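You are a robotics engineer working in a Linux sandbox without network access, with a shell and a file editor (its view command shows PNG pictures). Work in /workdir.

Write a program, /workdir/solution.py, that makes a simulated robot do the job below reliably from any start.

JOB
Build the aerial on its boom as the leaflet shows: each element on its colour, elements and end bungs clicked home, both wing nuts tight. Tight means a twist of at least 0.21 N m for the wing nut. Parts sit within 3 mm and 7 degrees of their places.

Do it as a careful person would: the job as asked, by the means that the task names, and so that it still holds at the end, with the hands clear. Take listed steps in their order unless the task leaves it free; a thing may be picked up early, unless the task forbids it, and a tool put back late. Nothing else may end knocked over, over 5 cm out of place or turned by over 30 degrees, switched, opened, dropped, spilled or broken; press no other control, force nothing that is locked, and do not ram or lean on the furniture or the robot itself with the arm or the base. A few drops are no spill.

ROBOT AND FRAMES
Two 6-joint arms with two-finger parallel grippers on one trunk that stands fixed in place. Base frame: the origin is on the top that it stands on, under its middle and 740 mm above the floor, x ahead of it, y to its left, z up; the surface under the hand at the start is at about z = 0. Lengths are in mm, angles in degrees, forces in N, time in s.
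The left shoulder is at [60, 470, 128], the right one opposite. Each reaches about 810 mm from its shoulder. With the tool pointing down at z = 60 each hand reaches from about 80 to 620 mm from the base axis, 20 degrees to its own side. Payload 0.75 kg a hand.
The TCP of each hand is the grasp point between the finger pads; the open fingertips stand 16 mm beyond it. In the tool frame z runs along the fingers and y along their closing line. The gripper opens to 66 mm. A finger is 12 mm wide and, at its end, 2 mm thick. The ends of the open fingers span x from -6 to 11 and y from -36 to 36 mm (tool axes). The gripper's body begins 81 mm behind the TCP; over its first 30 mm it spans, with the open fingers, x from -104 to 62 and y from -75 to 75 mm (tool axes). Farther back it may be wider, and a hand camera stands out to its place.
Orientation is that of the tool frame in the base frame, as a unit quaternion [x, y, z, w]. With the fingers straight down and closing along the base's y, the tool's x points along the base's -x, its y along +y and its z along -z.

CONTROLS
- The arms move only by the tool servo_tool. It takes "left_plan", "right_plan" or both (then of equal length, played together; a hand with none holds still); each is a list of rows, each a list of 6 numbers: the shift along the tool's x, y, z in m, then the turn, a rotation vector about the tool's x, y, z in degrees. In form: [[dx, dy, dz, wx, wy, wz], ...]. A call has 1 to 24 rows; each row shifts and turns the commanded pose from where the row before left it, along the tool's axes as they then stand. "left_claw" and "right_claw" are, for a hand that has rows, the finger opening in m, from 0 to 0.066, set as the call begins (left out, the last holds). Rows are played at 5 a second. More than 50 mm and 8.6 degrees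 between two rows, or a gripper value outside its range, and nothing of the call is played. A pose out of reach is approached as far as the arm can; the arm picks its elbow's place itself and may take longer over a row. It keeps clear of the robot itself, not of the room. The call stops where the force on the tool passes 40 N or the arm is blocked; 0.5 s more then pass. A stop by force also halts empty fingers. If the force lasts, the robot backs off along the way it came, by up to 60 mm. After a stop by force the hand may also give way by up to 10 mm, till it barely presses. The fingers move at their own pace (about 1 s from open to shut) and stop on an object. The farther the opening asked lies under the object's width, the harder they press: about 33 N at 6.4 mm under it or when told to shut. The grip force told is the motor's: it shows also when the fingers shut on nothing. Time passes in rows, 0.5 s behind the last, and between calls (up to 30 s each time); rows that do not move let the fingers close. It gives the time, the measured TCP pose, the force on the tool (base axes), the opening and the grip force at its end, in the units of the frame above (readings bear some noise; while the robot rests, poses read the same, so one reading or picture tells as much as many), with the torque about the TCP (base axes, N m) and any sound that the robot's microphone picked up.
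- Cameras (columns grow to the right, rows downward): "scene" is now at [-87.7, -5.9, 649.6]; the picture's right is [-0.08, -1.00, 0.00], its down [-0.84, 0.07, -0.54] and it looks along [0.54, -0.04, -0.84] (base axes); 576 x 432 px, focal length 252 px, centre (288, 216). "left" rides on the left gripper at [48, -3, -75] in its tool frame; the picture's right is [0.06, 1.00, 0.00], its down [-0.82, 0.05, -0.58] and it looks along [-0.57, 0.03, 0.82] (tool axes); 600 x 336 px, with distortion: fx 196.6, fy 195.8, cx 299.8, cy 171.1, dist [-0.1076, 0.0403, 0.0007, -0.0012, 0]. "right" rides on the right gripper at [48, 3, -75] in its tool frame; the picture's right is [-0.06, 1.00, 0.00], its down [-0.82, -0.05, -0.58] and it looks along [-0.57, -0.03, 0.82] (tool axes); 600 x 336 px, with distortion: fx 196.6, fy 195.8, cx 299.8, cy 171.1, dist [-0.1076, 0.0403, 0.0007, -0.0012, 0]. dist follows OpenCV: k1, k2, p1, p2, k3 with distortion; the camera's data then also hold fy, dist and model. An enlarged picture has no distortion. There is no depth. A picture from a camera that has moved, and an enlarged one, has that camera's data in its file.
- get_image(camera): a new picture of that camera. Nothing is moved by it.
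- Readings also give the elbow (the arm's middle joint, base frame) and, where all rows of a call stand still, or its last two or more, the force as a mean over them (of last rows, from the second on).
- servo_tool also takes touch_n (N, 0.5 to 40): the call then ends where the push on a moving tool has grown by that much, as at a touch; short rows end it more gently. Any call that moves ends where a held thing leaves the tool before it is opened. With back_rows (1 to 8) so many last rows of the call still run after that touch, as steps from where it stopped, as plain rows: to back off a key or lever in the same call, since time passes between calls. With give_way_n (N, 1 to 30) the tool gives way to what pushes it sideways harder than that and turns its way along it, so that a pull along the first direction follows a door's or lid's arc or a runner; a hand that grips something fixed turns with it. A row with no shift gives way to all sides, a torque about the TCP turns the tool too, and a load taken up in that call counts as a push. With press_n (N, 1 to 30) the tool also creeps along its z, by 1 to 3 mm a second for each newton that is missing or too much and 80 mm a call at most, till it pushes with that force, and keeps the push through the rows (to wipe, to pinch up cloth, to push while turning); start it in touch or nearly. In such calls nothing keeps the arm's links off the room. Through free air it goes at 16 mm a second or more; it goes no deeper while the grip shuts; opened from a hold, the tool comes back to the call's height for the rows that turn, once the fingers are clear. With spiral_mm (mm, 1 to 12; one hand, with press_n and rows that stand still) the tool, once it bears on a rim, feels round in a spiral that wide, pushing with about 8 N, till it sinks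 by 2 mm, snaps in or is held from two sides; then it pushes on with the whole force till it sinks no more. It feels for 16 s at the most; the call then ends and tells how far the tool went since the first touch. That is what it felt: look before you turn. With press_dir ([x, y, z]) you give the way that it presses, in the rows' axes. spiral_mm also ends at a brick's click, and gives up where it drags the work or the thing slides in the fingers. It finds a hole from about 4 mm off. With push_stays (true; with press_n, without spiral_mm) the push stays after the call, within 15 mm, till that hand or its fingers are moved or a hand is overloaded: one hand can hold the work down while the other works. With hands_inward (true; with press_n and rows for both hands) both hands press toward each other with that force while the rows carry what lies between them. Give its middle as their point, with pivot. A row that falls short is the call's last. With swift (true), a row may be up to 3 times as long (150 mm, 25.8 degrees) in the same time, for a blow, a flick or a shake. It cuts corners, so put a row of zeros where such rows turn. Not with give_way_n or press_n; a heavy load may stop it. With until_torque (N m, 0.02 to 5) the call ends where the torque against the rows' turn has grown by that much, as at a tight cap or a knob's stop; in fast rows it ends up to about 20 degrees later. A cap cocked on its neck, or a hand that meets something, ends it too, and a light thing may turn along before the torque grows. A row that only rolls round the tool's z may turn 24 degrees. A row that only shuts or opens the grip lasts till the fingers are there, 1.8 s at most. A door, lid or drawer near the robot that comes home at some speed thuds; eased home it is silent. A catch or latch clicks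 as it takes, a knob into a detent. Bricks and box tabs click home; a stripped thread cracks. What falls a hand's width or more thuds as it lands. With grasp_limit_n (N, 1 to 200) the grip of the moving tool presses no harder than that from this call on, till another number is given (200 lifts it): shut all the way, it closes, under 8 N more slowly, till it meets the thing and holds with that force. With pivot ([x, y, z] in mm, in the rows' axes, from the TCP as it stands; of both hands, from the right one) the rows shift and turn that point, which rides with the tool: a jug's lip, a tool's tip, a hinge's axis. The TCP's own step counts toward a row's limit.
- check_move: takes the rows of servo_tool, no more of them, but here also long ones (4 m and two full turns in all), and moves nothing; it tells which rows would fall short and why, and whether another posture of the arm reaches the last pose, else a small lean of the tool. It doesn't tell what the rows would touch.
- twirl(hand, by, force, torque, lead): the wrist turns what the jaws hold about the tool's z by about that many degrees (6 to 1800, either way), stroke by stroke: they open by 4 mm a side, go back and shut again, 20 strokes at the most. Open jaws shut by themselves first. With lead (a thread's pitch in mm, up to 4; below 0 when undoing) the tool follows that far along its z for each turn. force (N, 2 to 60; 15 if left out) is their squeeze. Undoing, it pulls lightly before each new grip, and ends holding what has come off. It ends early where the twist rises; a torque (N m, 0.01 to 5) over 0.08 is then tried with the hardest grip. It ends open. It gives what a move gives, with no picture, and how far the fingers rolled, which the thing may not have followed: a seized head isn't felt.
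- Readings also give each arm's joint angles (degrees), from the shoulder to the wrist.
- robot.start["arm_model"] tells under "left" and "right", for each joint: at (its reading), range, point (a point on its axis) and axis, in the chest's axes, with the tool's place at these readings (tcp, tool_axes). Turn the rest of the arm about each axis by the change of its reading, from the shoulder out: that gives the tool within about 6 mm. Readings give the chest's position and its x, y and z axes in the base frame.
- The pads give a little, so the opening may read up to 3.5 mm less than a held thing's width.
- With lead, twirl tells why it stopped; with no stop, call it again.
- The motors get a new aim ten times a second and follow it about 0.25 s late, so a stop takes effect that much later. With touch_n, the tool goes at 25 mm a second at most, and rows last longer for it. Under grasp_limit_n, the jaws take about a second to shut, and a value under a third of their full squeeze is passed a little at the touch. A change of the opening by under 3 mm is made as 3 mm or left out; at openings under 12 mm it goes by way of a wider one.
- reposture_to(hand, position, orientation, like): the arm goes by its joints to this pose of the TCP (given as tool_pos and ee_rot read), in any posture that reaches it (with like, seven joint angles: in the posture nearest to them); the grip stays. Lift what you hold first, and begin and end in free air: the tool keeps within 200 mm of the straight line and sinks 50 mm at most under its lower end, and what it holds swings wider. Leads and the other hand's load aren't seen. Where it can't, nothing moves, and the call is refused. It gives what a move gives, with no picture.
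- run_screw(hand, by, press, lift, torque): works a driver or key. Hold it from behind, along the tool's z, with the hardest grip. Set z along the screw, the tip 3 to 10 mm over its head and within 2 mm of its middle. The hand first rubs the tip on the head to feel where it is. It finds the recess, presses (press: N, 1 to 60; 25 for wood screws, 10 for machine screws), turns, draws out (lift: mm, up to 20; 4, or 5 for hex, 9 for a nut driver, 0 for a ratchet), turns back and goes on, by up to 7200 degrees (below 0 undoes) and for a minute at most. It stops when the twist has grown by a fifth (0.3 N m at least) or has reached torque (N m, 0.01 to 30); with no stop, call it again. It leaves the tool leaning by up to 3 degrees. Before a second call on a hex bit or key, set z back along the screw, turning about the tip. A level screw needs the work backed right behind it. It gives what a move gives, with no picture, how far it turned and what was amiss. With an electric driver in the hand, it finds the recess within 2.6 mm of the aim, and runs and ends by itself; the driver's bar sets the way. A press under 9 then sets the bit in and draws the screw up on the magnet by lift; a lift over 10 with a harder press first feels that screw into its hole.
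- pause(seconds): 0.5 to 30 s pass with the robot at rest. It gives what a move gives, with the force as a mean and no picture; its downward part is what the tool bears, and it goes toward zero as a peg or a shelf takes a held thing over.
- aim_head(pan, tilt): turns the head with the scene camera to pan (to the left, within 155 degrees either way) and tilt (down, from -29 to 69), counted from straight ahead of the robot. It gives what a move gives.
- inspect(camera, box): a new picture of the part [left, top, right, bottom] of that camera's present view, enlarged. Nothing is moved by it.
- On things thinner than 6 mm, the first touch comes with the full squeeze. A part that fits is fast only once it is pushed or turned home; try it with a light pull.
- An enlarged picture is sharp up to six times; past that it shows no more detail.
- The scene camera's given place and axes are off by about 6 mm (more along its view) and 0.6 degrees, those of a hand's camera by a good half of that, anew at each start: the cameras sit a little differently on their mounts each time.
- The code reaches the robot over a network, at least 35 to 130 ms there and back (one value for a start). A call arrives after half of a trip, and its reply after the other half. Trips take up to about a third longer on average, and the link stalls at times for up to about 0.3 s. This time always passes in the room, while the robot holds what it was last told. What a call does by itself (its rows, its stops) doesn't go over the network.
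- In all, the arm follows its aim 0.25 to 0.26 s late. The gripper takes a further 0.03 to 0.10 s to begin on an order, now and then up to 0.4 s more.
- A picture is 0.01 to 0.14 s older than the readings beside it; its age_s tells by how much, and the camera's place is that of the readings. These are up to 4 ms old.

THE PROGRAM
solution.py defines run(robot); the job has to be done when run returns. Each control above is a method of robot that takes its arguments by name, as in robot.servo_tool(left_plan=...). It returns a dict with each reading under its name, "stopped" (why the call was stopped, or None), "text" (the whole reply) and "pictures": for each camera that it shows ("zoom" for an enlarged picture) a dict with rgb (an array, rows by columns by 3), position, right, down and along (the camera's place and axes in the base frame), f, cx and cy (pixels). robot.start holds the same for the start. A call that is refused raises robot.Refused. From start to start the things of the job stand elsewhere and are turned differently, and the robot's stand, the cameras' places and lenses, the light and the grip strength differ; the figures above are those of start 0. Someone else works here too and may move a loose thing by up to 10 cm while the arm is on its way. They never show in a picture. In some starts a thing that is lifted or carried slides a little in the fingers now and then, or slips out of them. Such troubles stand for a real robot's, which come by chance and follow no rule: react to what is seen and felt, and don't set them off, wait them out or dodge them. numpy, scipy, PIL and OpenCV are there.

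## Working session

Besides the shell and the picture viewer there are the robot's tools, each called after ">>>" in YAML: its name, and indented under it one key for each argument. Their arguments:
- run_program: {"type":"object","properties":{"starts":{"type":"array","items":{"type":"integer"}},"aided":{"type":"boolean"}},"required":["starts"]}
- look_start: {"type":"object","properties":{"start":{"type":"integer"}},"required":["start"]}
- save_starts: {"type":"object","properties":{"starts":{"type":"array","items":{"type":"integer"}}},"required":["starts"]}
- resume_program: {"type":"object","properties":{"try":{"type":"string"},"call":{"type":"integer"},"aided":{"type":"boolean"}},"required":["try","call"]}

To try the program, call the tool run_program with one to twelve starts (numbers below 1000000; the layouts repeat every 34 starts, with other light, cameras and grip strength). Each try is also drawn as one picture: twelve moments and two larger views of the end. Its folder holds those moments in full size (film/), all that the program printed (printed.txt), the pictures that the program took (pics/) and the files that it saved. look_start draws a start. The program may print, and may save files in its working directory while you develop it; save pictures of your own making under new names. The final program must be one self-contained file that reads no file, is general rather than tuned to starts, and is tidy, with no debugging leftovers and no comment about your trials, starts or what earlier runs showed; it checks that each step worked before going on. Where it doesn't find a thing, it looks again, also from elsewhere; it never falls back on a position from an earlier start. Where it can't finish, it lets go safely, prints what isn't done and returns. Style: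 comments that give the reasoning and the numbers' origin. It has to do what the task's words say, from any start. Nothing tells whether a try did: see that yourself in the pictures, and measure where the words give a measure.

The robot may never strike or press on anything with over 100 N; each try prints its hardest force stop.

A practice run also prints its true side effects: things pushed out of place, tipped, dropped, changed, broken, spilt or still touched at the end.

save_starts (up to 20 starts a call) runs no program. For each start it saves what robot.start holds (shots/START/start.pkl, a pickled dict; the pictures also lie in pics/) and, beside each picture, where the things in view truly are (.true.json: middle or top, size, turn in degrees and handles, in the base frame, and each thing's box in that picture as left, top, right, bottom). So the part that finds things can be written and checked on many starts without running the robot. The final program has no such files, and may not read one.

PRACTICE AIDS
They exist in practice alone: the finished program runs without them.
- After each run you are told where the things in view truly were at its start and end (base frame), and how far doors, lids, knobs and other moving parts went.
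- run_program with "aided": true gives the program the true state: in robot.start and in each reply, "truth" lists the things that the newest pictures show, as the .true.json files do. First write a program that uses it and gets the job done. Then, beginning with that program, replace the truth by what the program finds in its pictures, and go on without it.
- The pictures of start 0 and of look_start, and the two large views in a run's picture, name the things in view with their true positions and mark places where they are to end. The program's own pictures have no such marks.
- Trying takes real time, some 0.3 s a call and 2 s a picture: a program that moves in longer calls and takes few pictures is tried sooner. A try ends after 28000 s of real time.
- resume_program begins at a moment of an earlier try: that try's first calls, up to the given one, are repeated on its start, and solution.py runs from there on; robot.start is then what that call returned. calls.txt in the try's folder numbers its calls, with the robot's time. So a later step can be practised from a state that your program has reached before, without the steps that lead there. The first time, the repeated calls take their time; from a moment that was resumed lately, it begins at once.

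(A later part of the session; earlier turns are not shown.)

```bash
cd /workdir && cat src/20_shape.py src/30_parts.py
```

```text
# ---------------------------------------------------------------------------------------------
# Shapes: unions of convex solids, for drawing edges and for finding collisions
# ---------------------------------------------------------------------------------------------

def box(xs, ys, zs, rounding=0.0):
    """Corners of a box, each side given as (from, to) or as a width about zero."""
    spans = [np.sort(s) if np.ndim(s) else np.array([-s / 2, s / 2]) for s in (xs, ys, zs)]
    corners = np.array(list(itertools.product(*spans)), float)
    if not rounding:
        return corners
    fan = np.array([d for d in itertools.product(range(3), repeat=3) if max(d) == 2], float)
    fan = fan[(fan == 0).any(1)]
    fan = np.unique(fan / np.linalg.norm(fan, axis=1)[:, None], axis=0)
    out = np.sign(corners - corners.mean(0))
    return np.vstack([c + rounding * s * (fan - 1) for c, s in zip(corners, out)])


def ring(centre, axis, radius, count=16):
    axis = np.asarray(axis, float) / np.linalg.norm(axis)
    u = np.cross(axis, np.eye(3)[np.argmin(abs(axis))])
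    u /= np.linalg.norm(u)
    angle = np.linspace(0, 2 * np.pi, count, endpoint=False)[:, None]
    return np.asarray(centre) + radius * (np.cos(angle) * u + np.sin(angle) * np.cross(axis, u))


def rod(start, end, radius, count=16):
    axis = np.subtract(end, start)
    return np.vstack([ring(start, axis, radius, count), ring(end, axis, radius, count)])


def plate(outline, axis, span):
    """An outline in the two other axes, drawn out along `axis`."""
    return np.vstack([np.insert(np.array(outline, float), axis, s, axis=1) for s in span])


class Shape:
    """Solids are (corner points, paint); marks are closed outlines drawn on a face."""

    def __init__(self, solids, marks=()):
        self.solids = [np.asarray(points, float) for points, _ in solids]
        self.paints, self.marks = [paint for _, paint in solids], marks
        ends, normals, planes, glossy, first = [], [], [], [], 0
        for points, paint in zip(self.solids, self.paints):
            hull = ConvexHull(points)
            planes.append(np.unique(hull.equations.round(5), axis=0))
            for face, (corners, others) in enumerate(zip(hull.simplices, hull.neighbors)):
                for k, other in enumerate(others):
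                    pair = hull.equations[[face, other], :3]
                    if face < other and pair[0] @ pair[1] < 0.9999:
                        ends.append(first + np.delete(corners, k))
                        normals.append(pair)
                        glossy.append(paint == "rod")
            first += len(points)
        self.solid_edges = len(ends)
        for outline, normal in marks:
            count = len(outline)
            ends += [first + np.array([k, (k + 1) % count]) for k in range(count)]
            normals += [[normal, normal]] * count
            first += count
        self.corners = np.vstack(self.solids + [outline for outline, _ in marks])
        self.ends, self.normals = np.array(ends), np.array(normals, float)
        # Facets that meet at under 32 degrees stand for a curved face and show no edge.
        self.sharp = (self.normals[:, 0] * self.normals[:, 1]).sum(1) < 0.85
        self.sharp[self.solid_edges:] = True
        self.glossy = np.r_[glossy, np.zeros(len(ends) - len(glossy), bool)]
        self.planes = np.vstack(planes)
        self.starts = np.cumsum([0] + [len(p) for p in planes[:-1]])
        self.low, self.high = self.corners.min(0), self.corners.max(0)
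        self.middle = (self.low + self.high) / 2
        self.radius = np.linalg.norm(self.high - self.middle)

    def hides(self, points, eye, margin=-0.15):
        """Which points (own frame) lie behind the shape, grown by `margin`, seen from `eye`."""
        here = points @ self.planes[:, :3].T + self.planes[:, 3] - margin
        there = self.planes[:, :3] @ eye + self.planes[:, 3] - margin
        with np.errstate(divide="ignore", invalid="ignore"):
            crossing = here / (here - there)
        enter = np.where(here > 0, np.where(there > 0, 2.0, crossing), 0.0)
        leave = np.where((here <= 0) & (there > 0), crossing, 1.0)
        return (np.maximum.reduceat(enter, self.starts, 1)
                < np.minimum.reduceat(leave, self.starts, 1)).any(1)

    def distance(self, points):
        """A lower bound of each point's distance from the shape; below zero inside."""
        above = points @ self.planes[:, :3].T + self.planes[:, 3]
        return np.maximum.reduceat(above, self.starts, 1).min(1)

    def cloud(self, spacing):
        """Points over the whole surface, about `spacing` apart."""
        points = []
        for solid in self.solids:
            for a, b, c in solid[ConvexHull(solid).simplices]:
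                count = int(np.linalg.norm([b - a, c - b, a - c], axis=1).max() / spacing) + 2
                u, v = np.array(np.triu_indices(count + 1))[..., None] / count
                points.append(a + v * (b - a) + u * (c - b))
        points = np.vstack(points)
        return points[np.unique((points / spacing).round(), axis=0, return_index=True)[1]]

    def edge_points(self, eye, spacing):
        """Points along the outlines and creases that face `eye`: (edge number, share of it)."""
        a, b = self.corners[self.ends].transpose(1, 0, 2)
        facing = np.einsum("ijk,ik->ij", self.normals, eye - a) > 0
        shown = np.flatnonzero((facing[:, 0] != facing[:, 1]) | (facing[:, 0] & self.sharp))
        sight = (a[shown] + b[shown]) / 2 - eye
        length = np.linalg.norm(np.cross(b[shown] - a[shown], sight), axis=1)
        reach = np.r_[0, np.cumsum(length / np.linalg.norm(sight, axis=1))]
        along = np.arange(spacing / 2, reach[-1], spacing)
        k = np.searchsorted(reach, along) - 1
        return shown[k], (along - reach[k]) / (reach[k + 1] - reach[k])


def joined(pieces):
    """One shape out of several, each given with its pose."""
    return Shape([(carry(pose, solid), paint) for shape, pose in pieces
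                  for solid, paint in zip(shape.solids, shape.paints)],
                 [(carry(pose, outline), pose[:3, :3] @ normal) for shape, pose in pieces
                  for outline, normal in shape.marks])



# ---------------------------------------------------------------------------------------------
# The parts, measured from close pictures. Each has its origin under its hole (or its middle),
# z up and x along the boom, as it sits when the aerial is built.
# ---------------------------------------------------------------------------------------------

SIDES = (1, -1)
UP = (0, 0, 1)
ELEMENT_LENGTHS = {"red": 176, "yellow": 164, "green": 152, "blue": 140, "white": 128}

# The boom's origin is on the table under its middle; x points to the white band.
BOOM_END, BOOM_TOP, BOOM_AXIS = 240.0, 45.0, 37.5
BANDS = {colour: -1.0 + 47.25 * k for k, colour in enumerate(ELEMENT_LENGTHS)}
LONG_STUD, SHORT_STUD = (-69.4, 83.0), (-183.2, 60.0)         # x, and the height of the tip


def element_shape(colour):
    half = ELEMENT_LENGTHS[colour] / 2
    solids = [(box(18, 22, (13.5, 24), 1.0), colour), (box(18, 22, (9, 13.5), 0.3), colour),
              (rod((0, 8 - half, 18.6), (0, half - 8, 18.6), 3), "rod")]
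    for s in SIDES:
        leg = [(s * 11, 0), (s * 11, 9), (s * 8, 9), (s * 8, 2), (s * 9.5, 0)]
        solids += [(plate(leg, 0, (-9, 9)), colour),
                   (rod((0, s * (half - 8), 18.6), (0, s * half, 18.6), 3.2), colour)]
    return Shape(solids, [(ring((0, 0, 9), UP, 3.1), (0, 0, -1))])


def nut_shape():
    wing = np.array([(6, 2.45), (12, 5), (16.5, 13.1), (14.5, 18.1), (9.4, 17.6), (4.8, 9)])
    solids = [(rod((0, 0, 0), (0, 0, 9.1), 6.8, 24), "steel")]
    solids += [(plate(wing * (s, 1), 1, (-1.7, 1.7)), "steel") for s in SIDES]
    return Shape(solids, [(ring((0, 0, 0), UP, 3.9), (0, 0, -1)), (ring((0, 0, 9.1), UP, 2.9), UP)])


def bung_shape():
    """Unlike the others, this has its origin under its head, with the spigot along z."""
    spigot = np.vstack([box(9.7, 9.7, (14, 22.2)), box(7.8, 7.8, (24.1, 24.2))[1::2]])
    return Shape([(box(17, 17, (0, 14), 1.5), "black"), (spigot, "black")])


def drilled_shape(width, height, paint):
    return Shape([(box(width, width, (0, height)), paint)], [(ring((0, 0, height), UP, 3.3), UP)])


def dipole_shape():
    solids = [(box(44, 44, (9, 13), 0.3), "black")]
    bend = np.radians(np.linspace(0, 180, 7))
    for s in SIDES:
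        rib = [(s * 14, 13), (s * 16.6, 13), (s * 16.6, 18.1), (s * 14.8, 18.1)]
        solids += [(plate(rib, axis, (-12.1, 12.1)), "black") for axis in (0, 1)]
        solids += [(box(44, (s * 8.1, s * 11.1), (0, 9)), "black"),
                   (rod((s * 14.1, -97.5, 10), (s * 14.1, 97.5, 10), 3), "rod")]
        arc = np.c_[14.1 * np.cos(bend), s * (97.5 + 14.1 * np.sin(bend)), np.full(7, 10.0)]
        solids += [(rod(a, b, 3, 12), "rod") for a, b in zip(arc, arc[1:])]
    return Shape(solids, [(ring((0, 0, 13), UP, 3.4), UP)])


def reflector_shape():
    solids = [(box((-18, 50), 22, (9, 13.5)), "black"),
              (box((36.5, 46.5), 22, (13.5, 84), 1.0), "black")]
    solids += [(box((-18, 50), (s * 8, s * 11), (0, 9)), "black") for s in SIDES]
    for z in (22, 50, 78):
        solids.append((rod((41.5, -118, z), (41.5, 118, z), 3), "rod"))
        solids += [(rod((41.5, s * 118, z), (41.5, s * 125, z), 3.2), "black") for s in SIDES]
    return Shape(solids, [(ring((0, 0, 13.5), UP, 3.3), UP)])


def boom_shape():
    solids = [(box(2 * BOOM_END, 15, (30, BOOM_TOP), 0.4), "steel")]
    solids += [(rod((x, 0, BOOM_TOP), (x, 0, tip), 2.3), "steel")
               for x, tip in (LONG_STUD, SHORT_STUD)]
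    for colour, x in BANDS.items():
        peg = np.vstack([rod((x, 0, BOOM_TOP), (x, 0, 47), 2.1), ring((x, 0, 49), UP, 1.3)])
        solids += [(box((x - 11.7, x + 11.7), 15.2, (29.9, 45.1)), colour), (peg, "steel")]
    mouth = 5.4 * np.array([(-1, -1), (1, -1), (1, 1), (-1, 1)]) + (0, BOOM_AXIS)
    return Shape(solids, [(plate(mouth, 0, (s * BOOM_END,)), (s, 0, 0)) for s in SIDES])


def cradle_shape():
    solids = [(box(450, 23.5, (0, 9.5), 1.0), "wood")]
    for s in SIDES:
        solids.append((box((s * 208, s * 224), 60, (0, 30), 1.0), "wood"))
        solids += [(box((s * 208, s * 224), (k * 9, k * 18), (30, 42)), "wood") for k in SIDES]
    return Shape(solids)


def finger_solids(opening):
    """In the tool's frame: wedges whose tips, 10 mm wide, stand 16.5 mm beyond the TCP."""
    def section(side, z, xs, ys):
        return [(x, side * (opening / 2 + y), z) for x in xs for y in ys]
    return [(section(s, 16.5, (-2.6, 7.3), (0.1, 2)) + section(s, -53.4, (-27, 21), (6.9, 33.8)),
             "black") for s in SIDES]


@functools.cache
def hand_shape(opening):
    """The whole gripper, for keeping clear. All but the fingers has 4 mm added, as a small error
    of tilt counts for more back there."""
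    root = [(-34, -58), (-27, -42), (29, -42), (36, -58), (26, -81), (-26, -81)]
    housing = [(-36, -108), (-83, -84), (-104, -94), (-110, -122), (-72, -146), (-36, -139)]
    camera = [(34, -80), (55, -68), (69, -84), (55, -103), (34, -98)]
    body = [plate(root, 1, (s * (opening / 2 + 3), s * (opening / 2 + 36))) for s in SIDES]
    body += [box((-40, 37), 158, (-132, -77)), plate(housing, 1, (-28, 28)),
             plate(camera, 1, (-20, 20)), box((-44, 58), 90, (-240, -128))]
    return Shape(finger_solids(opening) + [(points, "black") for points in body])


def leaflet_shape():
    """A folded card that stands on the table, its front toward -x."""
    return Shape([(plate([(-96, 0), (96, 0), (0, 265)], 1, (-210, 210)), "white")])


# A hold is the tool's pose in the part's frame, and the width that the fingers close on.
# `use` is "mount" for the hold that fits the part, "move" for one that turns it over or hands
# it on, "free" for one that only gets it out of a tight place, and "drag" for one that does so
# along the table, being unsafe for lifting.
Hold = collections.namedtuple("Hold", "tool width use")
FINGERTIPS = (2.3, 0, 16.5)         # the middle between their ends, in the tool's frame
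X, Y, Z = np.eye(3)


def holds(tips, closing, approach, width, use="move", leans=()):
    """Both ways round of a hold whose fingertips end at `tips`. Leant about the closing line,
    it also reaches parts that lie far out or under something."""
    approach = approach / np.linalg.norm(approach)
    for across, lean in itertools.product((closing, -closing), (0, *leans)):
        tool = shift(*tips)
        tool[:3, :3] = np.column_stack([np.cross(across, approach), across, approach])
        tool = tool @ turn(*lean * Y * (across @ closing)) @ inv(shift(*FINGERTIPS))
        yield Hold(tool, width, "free" if lean and use != "drag" else use)


class Kind:
    """What parts of one sort share. `folds` is how many turns about z look alike, and `rests`
    are the turns that put each stable face down."""

    def __init__(self, shape, folds=1, rests=(turn(),), hold_lists=(), spacing=3.0, roll=0.0):
        self.shape, self.cloud, self.roll = shape, shape.cloud(spacing), roll
        main = Shape([(shape.solids[0], "")])
        self.core = main.middle + 0.7 * (main.cloud(4.0) - main.middle)
        self.alike = [turn(z=360 * k / folds) for k in range(folds)]
        self.holds = list(itertools.chain(*hold_lists))
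        self.rests = [self.on_table(rest) for rest in rests]

    def on_table(self, pose):
        """The pose, turned like this one, that touches the table with its middle over the origin."""
        pose = shift(*-carry(pose, self.shape.middle)) @ pose
        return raised(pose, -carry(pose, self.shape.corners)[:, 2].min())

    def nearest(self, pose, like):
        """Of the poses that look the same as this one, the nearest to `like`."""
        return min((pose @ way for way in self.alike), key=lambda other: apart(other, like)[1])

    def resting_spread(self, pose):
        """How far a part on the table may be from a rough pose; a round one can `roll` too."""
        axis = np.r_[0, 0, 0, pose[:3, 2]]
        return np.diag(np.square([6, 6, 2, 1.5, 1.5, 6])) + self.roll ** 2 * np.outer(axis, axis)


# A part is turned over by a slanted hold: taken with the hand leaning 45 degrees one way, it is
# put down with the hand leaning 45 degrees the other. Fingertips end 2 mm or more off the table.
LEANS = (18, -18, 32, -32)


def element_kind(colour):
    hold_lists = [holds((0, 0, 12), X, -Z, 18, "mount", LEANS),
                  holds((2.5, 0, 2), Y, -X - Z, 22), holds((-5, 0, 5.5), Y, -X, 22, leans=LEANS),
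                  holds((-2, 0, 8), Y, Z - X, 22)]
    for along in (34, -34, 52, -52):
        hold_lists += [holds((-6, along, 18.6), Z, -X, 6, "free", (20, -20)),
                       holds((0, along, 11), X, -Z, 6, "free")]
    return Kind(element_shape(colour), 2, [turn(), turn(y=-90), turn(x=180)], hold_lists)


def nut_kind():
    """Pinched from tip to tip a wing nut rocks and shoots out. So it is mounted by its boss, and
    turned over by one wing, whose edges are parallel, 8.2 mm apart and 29 degrees off its axis."""
    hold_lists = [holds((0, 0, 2.5), Y, -Z, 13.6, "mount", LEANS)]
    up = turn(x=119.5)[2, :3]           # when it has tipped over on to the ends of its wings
    for side in SIDES:
        across, _, along = turn(y=29 * side)[:3, :3].T
        middle, level = 3.95 * side * across, across - (across @ up) * up
        hold_lists += [holds(middle + 14.5 * along - 1.5 * Y, across, -Y - 1.15 * along, 8.2),
                       holds(middle + 16.5 * along - 3.5 * Y, across, -Y, 8.2, leans=LEANS),
                       holds(middle + 14.5 * along - 3 * up, level / np.linalg.norm(level), -up,
                             8.2, "free", (18, -18))]
    hold_lists.append(holds((0, -3.5, 10.5), X, -Y, 33, "drag", (20, -20, 35, -35, 48, -48)))
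    # On its side it can roll 17 degrees either way before a wing touches the table.
    rests = [turn()] + [turn(x=90) @ turn(z=roll) for roll in (0, 17, -17)] + [turn(x=119.5)]
    return Kind(nut_shape(), 2, rests, hold_lists, roll=12)


def bung_kind():
    return Kind(bung_shape(), 4, [turn(), turn(x=90)],
                [holds((0, -5, 7), X, -Y, 17, "mount", LEANS), holds((0, -2, 5.5), X, -Y - Z, 17),
                 holds((0, 0, 3.5), X, -Z, 17, leans=LEANS)])


def drilled_kind(width, height, paint):
    """These lie on a side only after a fall."""
    return Kind(drilled_shape(width, height, paint), 4, [turn(), turn(x=90)],
                [holds((0, 0, 6), X, -Z, width, "mount", LEANS),
                 holds((0, 0, height / 3), X, -Y - Z, width),
                 holds((0, 0, height / 2), X, -Y, width, leans=LEANS)])


def dipole_kind():
    return Kind(dipole_shape(), 2, hold_lists=[holds((0, 0, 4), Y, -Z, 44, "mount", (18, -18)),
                                               holds((0, 0, 5), X, -Z, 44, "free", LEANS)])


def reflector_kind():
    return Kind(reflector_shape(), hold_lists=[holds((41.5, 0, 62), X, -Z, 10, "mount", LEANS)])


# Where a part belongs: the poses in the boom's frame that will do, the height of the tip of the
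# peg or stud that it goes over, and the height in the part at which the hole for that begins.
Home = collections.namedtuple("Home", "seats tip roof", defaults=(None, None))


class Thing:
    def __init__(self, name, kind, home=None):
        self.name, self.kind, self.shape, self.home = name, kind, kind.shape, home
        self.pose = None                # in the base frame; None while it is not found
        self.seat = None                # its pose in the boom's frame, once it is mounted
        self.last_seen = None           # where its middle was before it was lost
        self.mirages = []               # places where it seemed to be, but a hand didn't see it
        self.tries = collections.Counter()      # of each grip, since it was last in a hand

    @property
    def middle(self):
        return carry(self.pose, self.shape.middle)

    def lose(self, mirage=False):
        self.last_seen, self.pose, self.seat = self.middle, None, None
        self.mirages += [self.last_seen] * mirage


def all_things():
    """The parts in the leaflet's order, then what stays where it is."""
    def part(name, kind, seat, *peg):
        return Thing(name, kind, Home([seat @ way for way in kind.alike], *peg))

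    def on_stud(name, kind, stud, z, roof):
        return part(name, kind, shift(stud[0], 0, z), stud[1], roof)

    bung, nut = bung_kind(), nut_kind()
    things = [part(name, bung, shift(side * (BOOM_END + 14), 0, BOOM_AXIS) @ turn(y=-90 * side))
              for name, side in zip(("first bung", "second bung"), SIDES)]
    things += [part(colour + " element", element_kind(colour), shift(x, 0, 36), 49, 9)
               for colour, x in BANDS.items()]
    things += [on_stud("dipole", dipole_kind(), LONG_STUD, 36, 9),
               on_stud("block", drilled_kind(26, 16.7, "brass"), LONG_STUD, 49, 0),
               on_stud("cover", drilled_kind(41, 21.8, "orange"), LONG_STUD, 49, 19),
               on_stud("reflector", reflector_kind(), SHORT_STUD, 36, 9)]
    # A nut slides 6.5 mm down its stud before the thread takes; its wings may stand any way.
    things += [Thing(name, nut, Home([shift(x, 0, tip - 6.5) @ turn(z=yaw)
                                      for yaw in range(0, 360, 45)], tip, 0))
               for name, (x, tip) in (("first nut", LONG_STUD), ("second nut", SHORT_STUD))]
    things += [Thing("boom", Kind(boom_shape())), Thing("cradle", Kind(cradle_shape())),
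               Thing("leaflet", Kind(leaflet_shape(), spacing=8.0))]
    return {thing.name: thing for thing in things}
```

```bash
cd /workdir && cat src/40_view.py src/50_arm.py
```

```text
# ---------------------------------------------------------------------------------------------
# Seeing: a shape's pose is found by laying its edges on the edges in a picture
# ---------------------------------------------------------------------------------------------

class View:
    """An enlarged picture (these have no distortion) with its camera."""

    def __init__(self, picture, blockers=()):
        self.rgb = np.asarray(picture["rgb"])
        self.size = np.array(self.rgb.shape[1::-1])
        self.focal = np.array([picture["f"], picture.get("fy", picture["f"])])
        self.centre = np.array([picture["cx"], picture["cy"]]) - 0.5    # in array indices
        axes = np.column_stack([picture[k] for k in ("right", "down", "along")])
        self.frame = shift(*picture["position"])
        self.frame[:3, :3] = Rotation.from_matrix(axes).as_matrix()
        self.blockers = list(blockers)          # (shape, pose, margin) of what may be in the way
        self.slopes, self.masks = {}, None      # worked out when first needed

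    @property
    def eye(self):
        return self.frame[:3, 3]

    def project(self, points):
        local = (np.asarray(points, float) - self.eye) @ self.frame[:3, :3]
        return self.centre + self.focal * local[..., :2] / np.maximum(local[..., 2:], 1e-3)

    def rays(self, pixels):
        flat = (np.asarray(pixels, float) - self.centre) / self.focal
        return np.concatenate([flat, np.ones_like(flat[..., :1])], -1) @ self.frame[:3, :3].T

    def on_plane(self, pixels, height):
        rays = self.rays(pixels)
        return self.eye + rays * (height - self.eye[2]) / np.minimum(rays[..., 2:], -1e-3)

    def scale(self, point):
        """Pixels to the mm at a point."""
        return self.focal[0] / max((point - self.eye) @ self.frame[:3, 2], 10.0)

    def shows(self, points, border=3):
        pixels = self.project(points)
        seen = ((pixels > border) & (pixels < self.size - 1 - border)).all(1)
        for shape, pose, margin in self.blockers:
            back = inv(pose)
            seen[seen] = ~shape.hides(carry(back, points[seen]), carry(back, self.eye), margin)
        return seen

    def slope(self, blur):
        """Gradients along the columns and rows: three of colour, and one of brownness.

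        Those of colour are taken over the local brightness, so edges on black parts count too."""
        if blur not in self.slopes:
            image = cv2.GaussianBlur(self.rgb.astype(np.float32), (0, 0), blur)
            grey = cv2.transform(image, np.full((1, 3), 1 / 3))
            level = cv2.GaussianBlur(grey, (0, 0), 3 * blur) + 25
            # Shadows change the grey level alone, so the two colour differences weigh more.
            mixed = cv2.transform(image, np.array([[.33, .33, .33], [1.2, -1.2, 0], [.7, .7, -1.4]]))
            layers = cv2.merge([mixed, (image[..., 0] - image[..., 2]) / (grey + 25)])
            gain = cv2.merge([1 / level] * 3 + [np.ones_like(level)])
            self.slopes[blur] = [cv2.Sobel(layers, cv2.CV_32F, *d, scale=blur / 8) * gain
                                 for d in ((1, 0), (0, 1))]
        return self.slopes[blur]


def framing(lens, camera, points, widest=1.0):
    """The box for the closest picture that takes in these points, five times enlarged at most."""
    local = carry(inv(camera), points)
    flat = local[:, :2] / np.maximum(local[:, 2:], 20)
    squares = np.minimum((flat ** 2).sum(1, keepdims=True), 2.0)
    k1, k2 = lens.get("dist", (0, 0))[:2]
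    flat = flat * (1 + k1 * squares + k2 * squares ** 2)
    size = np.array(lens["rgb"].shape[1::-1])
    pixels = np.clip(flat * lens["f"] + (lens["cx"], lens["cy"]), 0, size)
    half = size / 2 * np.clip((np.ptp(pixels, axis=0) / size).max(), 1 / 5, widest)
    centre = np.clip((pixels.min(0) + pixels.max(0)) / 2, half, size - half)
    return [int(round(edge)) for edge in np.r_[centre - half, centre + half]]


class Outline:
    """The points of a shape's edges that a view should show, with their normals in the picture."""

    def __init__(self, view, shape, pose, spacing=4.0, limit=600):
        eye = carry(inv(pose), view.eye)
        distance = max(np.linalg.norm(np.clip(eye, shape.low, shape.high) - eye), 40.0)
        edge, share = shape.edge_points(eye, spacing * distance / view.focal[0])
        a, b = shape.corners[shape.ends[edge]].transpose(1, 0, 2)
        points = a + share[:, None] * (b - a)
        keep = np.flatnonzero(view.shows(carry(pose, points)))
        stride = len(keep) // (2 * limit) + 1
        keep = keep[::stride]
        keep = keep[~shape.hides(points[keep], eye)]
        self.view, self.edge, self.share, self.points = view, edge[keep], share[keep], points[keep]
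        self.shape, self.pose, self.glossy = shape, pose, shape.glossy[self.edge]
        self.pixels = view.project(carry(pose, self.points))
        run = (b - a)[keep] / np.linalg.norm((b - a)[keep], axis=1)[:, None]
        tangent = view.project(carry(pose, self.points + 0.1 * run)) - self.pixels
        self.normals = tangent[:, ::-1] * [1, -1] / (np.linalg.norm(tangent, axis=1)[:, None] + 1e-9)
        # Edges that fall together in the picture, as those of a face seen edge on, count as one.
        crowd = cKDTree(self.pixels).query_ball_point(self.pixels, spacing / 2, return_length=True)
        self.counts, self.stride = 1 / crowd, stride

    def __len__(self):
        return len(self.points)

    def sureness(self):
        """How surely each point shows. A crease may lie between two faces that are lit alike,
        and from close by a rod mirrors the table out to its outline."""
        view, back = self.view, inv(self.pose)
        beside = np.vstack([self.pixels + 2 * side * self.normals for side in SIDES])
        covered = self.shape.hides(carry(back, view.eye + 2000 * view.rays(beside)),
                                   carry(back, view.eye), 0.0)
        scale = view.scale(carry(self.pose, self.points.mean(0)))
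        return (self.stride * self.counts * np.where(covered.reshape(2, -1).all(0), 0.4, 1.0)
                * np.where(self.glossy, min(1.0, scale ** -1.5), 1.0))

    def contrast(self, pixels, blur):
        """How strong an edge runs the way of each point's own, at a row of pixels for each point.

        Also how far to trust it: a rod's highlights look like edges, but its true outline is
        told from them by the change from brown to grey."""
        u, v = (np.ascontiguousarray(pixels[..., k], np.float32) for k in (0, 1))
        du, dv = (cv2.remap(g, u, v, cv2.INTER_LINEAR) for g in self.view.slope(blur))
        nu, nv = (self.normals[:, k, None, None].astype(np.float32) for k in (0, 1))
        across, along = du * nu + dv * nv, du * nv - dv * nu
        across, along, brown = (np.sqrt(np.einsum("ijk,ijk->ij", g, g))
                                for g in (across[..., :3], along[..., :3], across[..., 3:]))
        trust = np.where(self.glossy[:, None], 0.15 + 0.85 * edge_weight(1.5 * brown), 1.0)
        return np.maximum(across - 1.5 * along, 0), trust

    def edges_near(self, reach, blur):
        """For each point the four strongest edges on its normal: their offsets and weights."""
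        steps = np.arange(-reach - 1, reach + 2)
        line = self.pixels[:, None] + steps[:, None] * self.normals[:, None]
        profile, trust = self.contrast(line, blur)
        left, middle, right = profile[:, :-2], profile[:, 1:-1], profile[:, 2:]
        peaks = np.where((middle >= left) & (middle > right), middle, 0)
        offsets = steps[1:-1] + 0.5 * (left - right) / np.minimum(left - 2 * middle + right, -1e-6)
        weights = edge_weight(peaks) * trust[:, 1:-1]
        strongest = np.argsort(-weights, 1)[:, :4]
        return (np.take_along_axis(offsets, strongest, 1).clip(-reach, reach),
                np.take_along_axis(weights, strongest, 1))


def edge_weight(contrast):
    """0 for the grain of a picture (under 0.01), near 1 for any real border (over 0.06)."""
    return contrast ** 2 / (contrast ** 2 + 0.03 ** 2)


# `support` is the share of the shape's visible edges that the pictures bear out. `evidence` is
# their length beyond what chance gives, so it doesn't favour a pose that hides the shape. `weight`
# is what the pictures alone tell of the pose of its middle, as an inverse covariance.
Fit = collections.namedtuple("Fit", "pose support evidence weight")
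CHANCE = 0.3


def best(fits):
    return max(fits, key=lambda fit: fit.evidence)


def beats(fit, other, margin):
    return fit.evidence > other.evidence + margin * abs(other.evidence)


def refine(views, shape, pose, prior, spread, reaches=(10, 5, 3)):
    """Least squares on the edges, held to `prior` by `spread`: six deviations or a covariance."""
    pivot = shift(*shape.middle)
    stiffness = np.linalg.inv(spread if np.ndim(spread) == 2 else np.diag(np.square(spread)))
    for reach in reaches:
        lines = [o for o in (Outline(v, shape, pose) for v in views) if len(o)]
        if sum(map(len, lines)) < 12:
            return Fit(pose, 0.0, -99.0, np.zeros((6, 6)))
        found = [o.edges_near(reach, 1.0 if reach < 8 else 1.5) for o in lines]
        for width in np.geomspace(reach / 2, max(reach / 5, 0.7), 5):
            middle = pose @ pivot
            normal, pull = stiffness.copy(), stiffness @ gap(middle, prior @ pivot)
            votes = []
            for o, (offsets, weights) in zip(lines, found):
                points = carry(pose, o.points)
                moved = ((o.view.project(points) - o.pixels) * o.normals).sum(1)
                misses = offsets - moved[:, None]
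                fits = weights * np.exp(-0.5 * (misses / width) ** 2)
                pick = np.arange(len(o)), fits.argmax(1)
                local = (points - o.view.eye) @ o.view.frame[:3, :3]
                sideways = o.normals * o.view.focal / local[:, 2:]
                inward = -(sideways * local[:, :2]).sum(1) / local[:, 2]
                by_shift = np.column_stack([sideways, inward]) @ o.view.frame[:3, :3].T
                rates = np.hstack([by_shift, np.radians(np.cross(points - middle[:3, 3], by_shift))])
                # Neighbouring points err together: about ten of them count as one measurement.
                weighed = rates.T * fits[pick] * o.counts / (10 * width ** 2)
                normal += weighed @ rates
                pull += weighed @ misses[pick]
                votes.append((weights * np.exp(-0.5 * (misses / 1.2) ** 2)).max(1))
            pose = nudge(middle, np.linalg.solve(normal, pull)) @ inv(pivot)
    votes, sureness = np.concatenate(votes), np.concatenate([o.sureness() for o in lines])
    return Fit(pose, np.average(votes, weights=sureness), (votes - CHANCE) @ sureness,
               normal - stiffness)


def slide(view, shape, pose, reach, count=1):
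    """Moves a pose across the view to where its edges fit best, by up to `reach` mm (one number,
    or one for the columns and one for the rows).

    Gives up to `count` such places as (score, pose): parallel edges make for near ties."""
    outline = Outline(view, shape, pose, limit=150)
    if len(outline) < 8:
        return [(0.0, pose)]
    scale = view.scale(carry(pose, shape.middle))
    stride = max(2.0, np.max(reach) * scale / 22)
    lines = [np.arange(-n, n + 1) * stride for n in np.ceil(np.ones(2) * reach * scale / stride)]
    steps = np.stack(np.meshgrid(*lines), -1).reshape(-1, 2)
    blur = 1.5 if stride < 3 else 2.5 if stride < 6 else 4.0
    contrast, trust = outline.contrast(outline.pixels[:, None] + steps, blur)
    score = np.average(edge_weight(contrast / 2) * trust, 0, outline.counts).astype(np.float32)
    highest_near = cv2.dilate(score.reshape(len(lines[1]), -1), np.ones((7, 7))).ravel()
    peaks = np.flatnonzero(score >= highest_near)
    return [(score[k], shift(*view.frame[:3, :2] @ steps[k] / scale) @ pose)
            for k in peaks[np.argsort(-score[peaks])][:count]]


def locate(views, shape, guesses, reach, spread, keep=4, restarts=3):
    """The best fit from any of the guessed poses, each up to `reach` mm off.

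    `spread` gives the deviations that are left after sliding, or is a function of the pose."""
    view, middle = views[0], shift(*shape.middle)
    close = view.scale(carry(guesses[0], shape.middle)) > 3

    def best_of(poses, reaches):
        return best(refine(views, shape, pose, pose, spread(pose) if callable(spread) else spread,
                           reaches) for pose in poses)

    slid = [found for guess in guesses for found in slide(view, shape, guess, reach, 3)]
    fit = best_of([pose for _, pose in sorted(slid, key=lambda found: -found[0])[:keep]],
                  (16, 8, 4, 3) if close else (7, 5, 3, 2))
    # An edge may have caught on its neighbour; the true pose then lies a few mm to one side.
    for _ in range(restarts):
        level = min(guesses, key=lambda guess: apart(guess, fit.pose)[1]).copy() @ middle
        level[:3, 3] = carry(fit.pose, shape.middle)
        steps = ring((0, 0, 0), view.frame[:3, 2], 3.0, 6)
        other = best_of([shift(*step) @ fit.pose for step in steps] + [level @ inv(middle)],
                        (8, 4, 3) if close else (5, 3, 2))
        if not beats(other, fit, 0.03):
            break
        fit = other
    return fit



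# ---------------------------------------------------------------------------------------------
# An arm: its kinematics, its camera, and moves that allow for the friction in its joints
# ---------------------------------------------------------------------------------------------

# Links from robot.start["arm_model"]; the upper arm is cranked by 59.55 mm at the elbow.
UPPER_ARM, FOREARM, WRIST_TO_TCP = np.array([59.55, 0, 300]), 300.0, 199.7
# Its joint ranges, less a few degrees for corrections. The elbow stays 10 degrees from straight
# and the wrist's pitch 15 degrees from its singularity.
JOINT_LOW = np.array([-170, -99, 21, -170, 15, -171])
JOINT_HIGH = np.array([170, 66, 170, 170, 121, 171])
# A joint trails its aim by about this much before it moves, in degrees. It is set a little under
# what was measured: too little only costs another step, too much would make the joint hunt.
DEAD_BAND = np.array([0.1, 0.7, 0.25, 0.1, 0.13, 0.12])
# N m for each degree that a joint is held back from its aim, from pressing on the table.
STIFFNESS = np.radians([150, 270, 320, 40, 120, 10])
STILL = [0.0] * 6


def forward(joints):
    """The tool's pose in the shoulder's frame."""
    return (turn(z=joints[0]) @ turn(y=joints[1]) @ shift(*UPPER_ARM) @ turn(y=joints[2])
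            @ shift(z=FOREARM) @ turn(z=joints[3]) @ turn(y=joints[4]) @ turn(z=joints[5])
            @ shift(z=WRIST_TO_TCP))


def backward(poses):
    """Joint angles, elbow up, for one such pose or an array of them; NaN out of reach."""
    x, y, z = np.moveaxis(poses[..., :3, 3] - WRIST_TO_TCP * poses[..., :3, 2], -1, 0)
    upper, crank = np.linalg.norm(UPPER_ARM), np.arctan2(UPPER_ARM[0], UPPER_ARM[2])
    cosine = (x * x + y * y + z * z - upper ** 2 - FOREARM ** 2) / (2 * upper * FOREARM)
    bend = np.arccos(np.where(abs(cosine) < 1, cosine, np.nan))
    swing = np.arctan2(y, x)
    lean = (np.arctan2(np.hypot(x, y), z)
            - np.arctan2(FOREARM * np.sin(bend), upper + FOREARM * np.cos(bend)))
    # The tool's axes as the forearm sees them give the wrist's three angles.
    ahead, left, up = np.moveaxis(poses[..., :3, :3], -2, 0)
    c, s, cp, sp = (f(a)[..., None] for a in (swing, lean + bend) for f in (np.cos, np.sin))
    ahead, left = c * ahead + s * left, c * left - s * ahead
    ahead, up = cp * ahead - sp * up, sp * ahead + cp * up
    return np.degrees(np.stack([swing, lean - crank, bend + crank,
                                np.arctan2(left[..., 2], ahead[..., 2]),
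                                np.arccos(np.clip(up[..., 2], -1, 1)),
                                np.arctan2(up[..., 1], -up[..., 0])], -1))


def leeway(joints):
    """Degrees left to the nearest joint limit; negative for a pose that can't be taken."""
    return np.nan_to_num(np.minimum(joints - JOINT_LOW, JOINT_HIGH - joints).min(-1), nan=-99.0)


def row_between(start, end):
    step = gap(np.eye(4), inv(start) @ end)
    return [float(v) for v in np.r_[step[:3] / 1000, step[3:]]]


class Trouble(Exception):
    """A step did not go as planned."""


class Arm:
    """`pose` is where the tool truly is: the readings, corrected by 18 calibrated `errors`
    (the joints' zeros, the shoulder's frame and the tool's frame)."""

    def __init__(self, robot, side):
        self.robot, self.side = robot, side
        self.sign = 1 if side == "left" else -1
        self.shoulder = shift(60, 470 * self.sign, 128.1)
        self.errors = np.zeros(18)
        self.held = None                            # the part in the fingers
        self.grip = None                            # its pose in the tool's frame
        self.width = 0.0                            # and the opening at which it was taken
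        self.aim = None                             # the joints' aims, while the arm pushes
        self.clicked = False                        # set when something is heard to snap home
        # The camera's place is reported for its nominal mount. Unlike the tool's position it
        # carries no bias, which is how that bias is found.
        self.bias = np.zeros(3)
        self.note(robot.start)
        self.lens = robot.start["pictures"][side]
        camera = View(self.lens).frame
        self.nominal = inv(self.read) @ camera
        self.nominal[:3, 3] = 48.0, -2.9 * self.sign, -74.7
        self.bias = (self.read @ self.nominal - camera)[:3, 3]
        self.mount = self.nominal
        self.note(robot.start)

    def note(self, reply):
        self.reply = reply
        self.read = shift(*reply[self.side + "_tool_pos"] - self.bias)
        self.read[:3, :3] = Rotation.from_quat(reply[self.side + "_ee_rot"]).as_matrix()
        self.joints = backward(inv(self.shoulder) @ self.read)
        self.opening = reply[self.side + "_gripper_width"]
        self.force = np.array(reply.get(self.side + "_mean force", reply[self.side + "_wrist_force"]))
        self.clicked |= any(word in (reply.get("heard") or "") for word in ("snap", "click"))
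        return reply

    def pose_at(self, joints, errors=None):
        errors = self.errors if errors is None else errors
        return (nudge(self.shoulder, errors[6:12]) @ forward(joints + errors[:6])
                @ nudge(np.eye(4), errors[12:]))

    def joints_for(self, poses):
        return backward(inv(nudge(self.shoulder, self.errors[6:12])) @ poses
                        @ inv(nudge(np.eye(4), self.errors[12:]))) - self.errors[:6]

    @property
    def pose(self):
        return self.pose_at(self.joints)

    @property
    def empty(self):
        """Whether the fingers have shut past the width at which they took a part."""
        return self.opening < max(1.5, self.width - 8)

    def play(self, rows, opening=None, **options):
        """Plays any number of rows; gives why it was stopped, or None."""
        if opening is not None:
            options[self.side + "_claw"] = float(np.clip(opening, 0, 66)) / 1000
        for k in range(0, len(rows), 24):
            options[self.side + "_plan"] = rows[k:k + 24]
            if self.note(self.robot.servo_tool(**options))["stopped"]:
                return self.reply["stopped"]
        return None

    def follow(self, path, **options):
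        """Runs through joint angles, each aim set ahead of its joint by the dead band.

        The last row takes that lead away again, or the arm would creep on while it rests."""
        joints, lead, aims = self.joints, np.zeros(6), [self.joints]
        for onward in path:
            lead = np.clip(lead + (onward - joints) / 0.15, -1, 1)
            joints = onward
            aims.append(joints + lead * DEAD_BAND)
        poses = [forward(aim) for aim in aims + [aims[-1], aims[-1], joints]]
        return self.play([row_between(a, b) for a, b in zip(poses, poses[1:])], **options)

    def line(self, start, goal, stride=24.0):
        """Joint angles along a straight line. With the leads a row stays under the 50 mm and
        8.6 degrees that are allowed."""
        step, (distance, angle) = gap(start, goal), apart(start, goal)
        count = int(max(distance / stride, angle / 5)) + 1
        return [self.joints_for(nudge(start, step * (k + 1) / count)) for k in range(count)]

    @staticmethod
    def sweep(start, goal):
        """Joint angles that change evenly, which keeps the wrist within its range."""
        fine = [forward(joints) for joints in np.linspace(start, goal, 13)]
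        steps = np.array([apart(a, b) for a, b in zip(fine, fine[1:])])
        return list(np.linspace(start, goal, int(12 * (steps / (26, 5.5)).max()) + 2)[1:])

    def run_path(self, path, **options):
        if leeway(np.array(path)).min() < -4:
            raise Trouble("out of reach")
        stopped = self.follow(path, **options)
        if stopped:
            raise Trouble(stopped)

    def move(self, goal, stride=24.0, **options):
        self.run_path(self.line(self.pose, goal, stride), **options)

    def settle(self, goal, across=0.6, height=1.2, strict=True):
        """Each correction scatters by about 0.7 mm, so it is repeated till one lands close.

        Against something solid the corrections would only add up to a push. Friction alone
        shows as up to 8 N."""
        for attempt in range(10):
            miss, slack = gap(self.pose, goal), 1 + attempt / 10
            if np.linalg.norm(self.force) > 13:
                self.relieve()
                if strict and np.linalg.norm(miss[:3]) > 4:
                    raise Trouble("something is in the way of the %s hand" % self.side)
                return
            if (np.hypot(*miss[:2]) < across * slack and abs(miss[2]) < height * slack
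                    and np.linalg.norm(miss[3:]) < across * slack + 0.2):
                return
            self.move(goal, 8.0)

    def aim_for(self, goal, force, torque=(0, 0, 0)):
        """The joints' aims that push toward `goal` with a force at the fingertips: each lies as
        far ahead as its joint gives under its share. An aim that is merely moved on along the
        push would slew the soft arm sideways by half of that way."""
        joints = self.joints_for(goal)
        tips = self.pose_at(joints) @ shift(*FINGERTIPS)
        rates = np.array([gap(tips, self.pose_at(joints + 0.01 * step) @ shift(*FINGERTIPS))
                          for step in np.eye(6)]) / 0.01
        give = (np.degrees(rates[:, :3] / 1000) @ force + rates[:, 3:] @ torque) / STIFFNESS
        return joints + give + np.clip(give, -DEAD_BAND, DEAD_BAND)

    def push(self, goal, force):
        return strain({self: self.aim_for(goal, force)})

    def relieve(self):
        """Takes the load off a blocked arm: each aim goes back by what its joint has given."""
        for _ in range(3):
            if np.linalg.norm(self.force) > 8:
                self.aim = self.aim_for(self.pose, -0.8 * self.force)
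                strain({self: self.joints})
                self.aim = None

    def open_to(self, opening, **options):
        self.play([STILL] * 7, opening, **options)      # the fingers need up to 1.4 s

    def picture(self, box):
        """An enlarged picture, with its camera put where it truly is."""
        view = View(self.robot.inspect(camera=self.side, box=box)["pictures"]["zoom"])
        view.joints = backward(inv(self.shoulder) @ view.frame @ inv(self.nominal))
        view.tool = self.pose_at(view.joints)
        view.frame = view.tool @ self.mount
        return view

    def picture_of(self, points):
        return self.picture(framing(self.lens, self.pose @ self.mount, points, 3 / 4))

    def calibrate_mount(self):
        """The fingers show where the camera sits: it may be 8 mm off, mostly along its view."""
        steps = []
        for opening in (40, 66):
            self.open_to(opening)
            view, fingers = self.picture([150, 84, 450, 252]), Shape(finger_solids(self.opening))
            view.frame = self.nominal
            guesses = [slide(view, fingers, shift(*depth * view.frame[:3, 2]), 8)[0][1]
                       for depth in (-5, 0, 5)]
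            fit = best(refine([view], fingers, guess, np.eye(4), (4, 4, 4, .3, .3, .3), (16, 8, 4, 3))
                       for guess in guesses)
            steps.append(gap(np.eye(4), fit.pose))
        self.mount = inv(nudge(np.eye(4), np.mean(steps, 0))) @ self.nominal


def strain(aims):
    """Moves the aims of one or both arms, in step, while they push. Gives the reply."""
    spans = {arm: (arm.joints if arm.aim is None else arm.aim, aim) for arm, aim in aims.items()}
    count = 1 + int(max(max(np.array(apart(forward(start), forward(aim))) / (4, 2))
                        for start, aim in spans.values()))
    plans = {}
    for arm, span in spans.items():
        poses = [forward(joints) for joints in np.linspace(*span, min(count, 21) + 1)]
        plans[arm.side + "_plan"] = [row_between(*pair) for pair in zip(poses, poses[1:])] + [STILL] * 3
    reply = next(iter(aims)).robot.servo_tool(**plans)
    for arm, aim in aims.items():
        arm.note(reply)
        arm.aim = None if reply["stopped"] else aim     # a stop puts the aim where the arm is
    return reply


def ease(*arms):
    """Ends a push. An arm springs back a little as it is relieved, so its aim follows twice."""
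    for _ in range(2):
        if any(arm.aim is not None for arm in arms):
            strain({arm: arm.joints for arm in arms})
    for arm in arms:
        arm.aim = None
```

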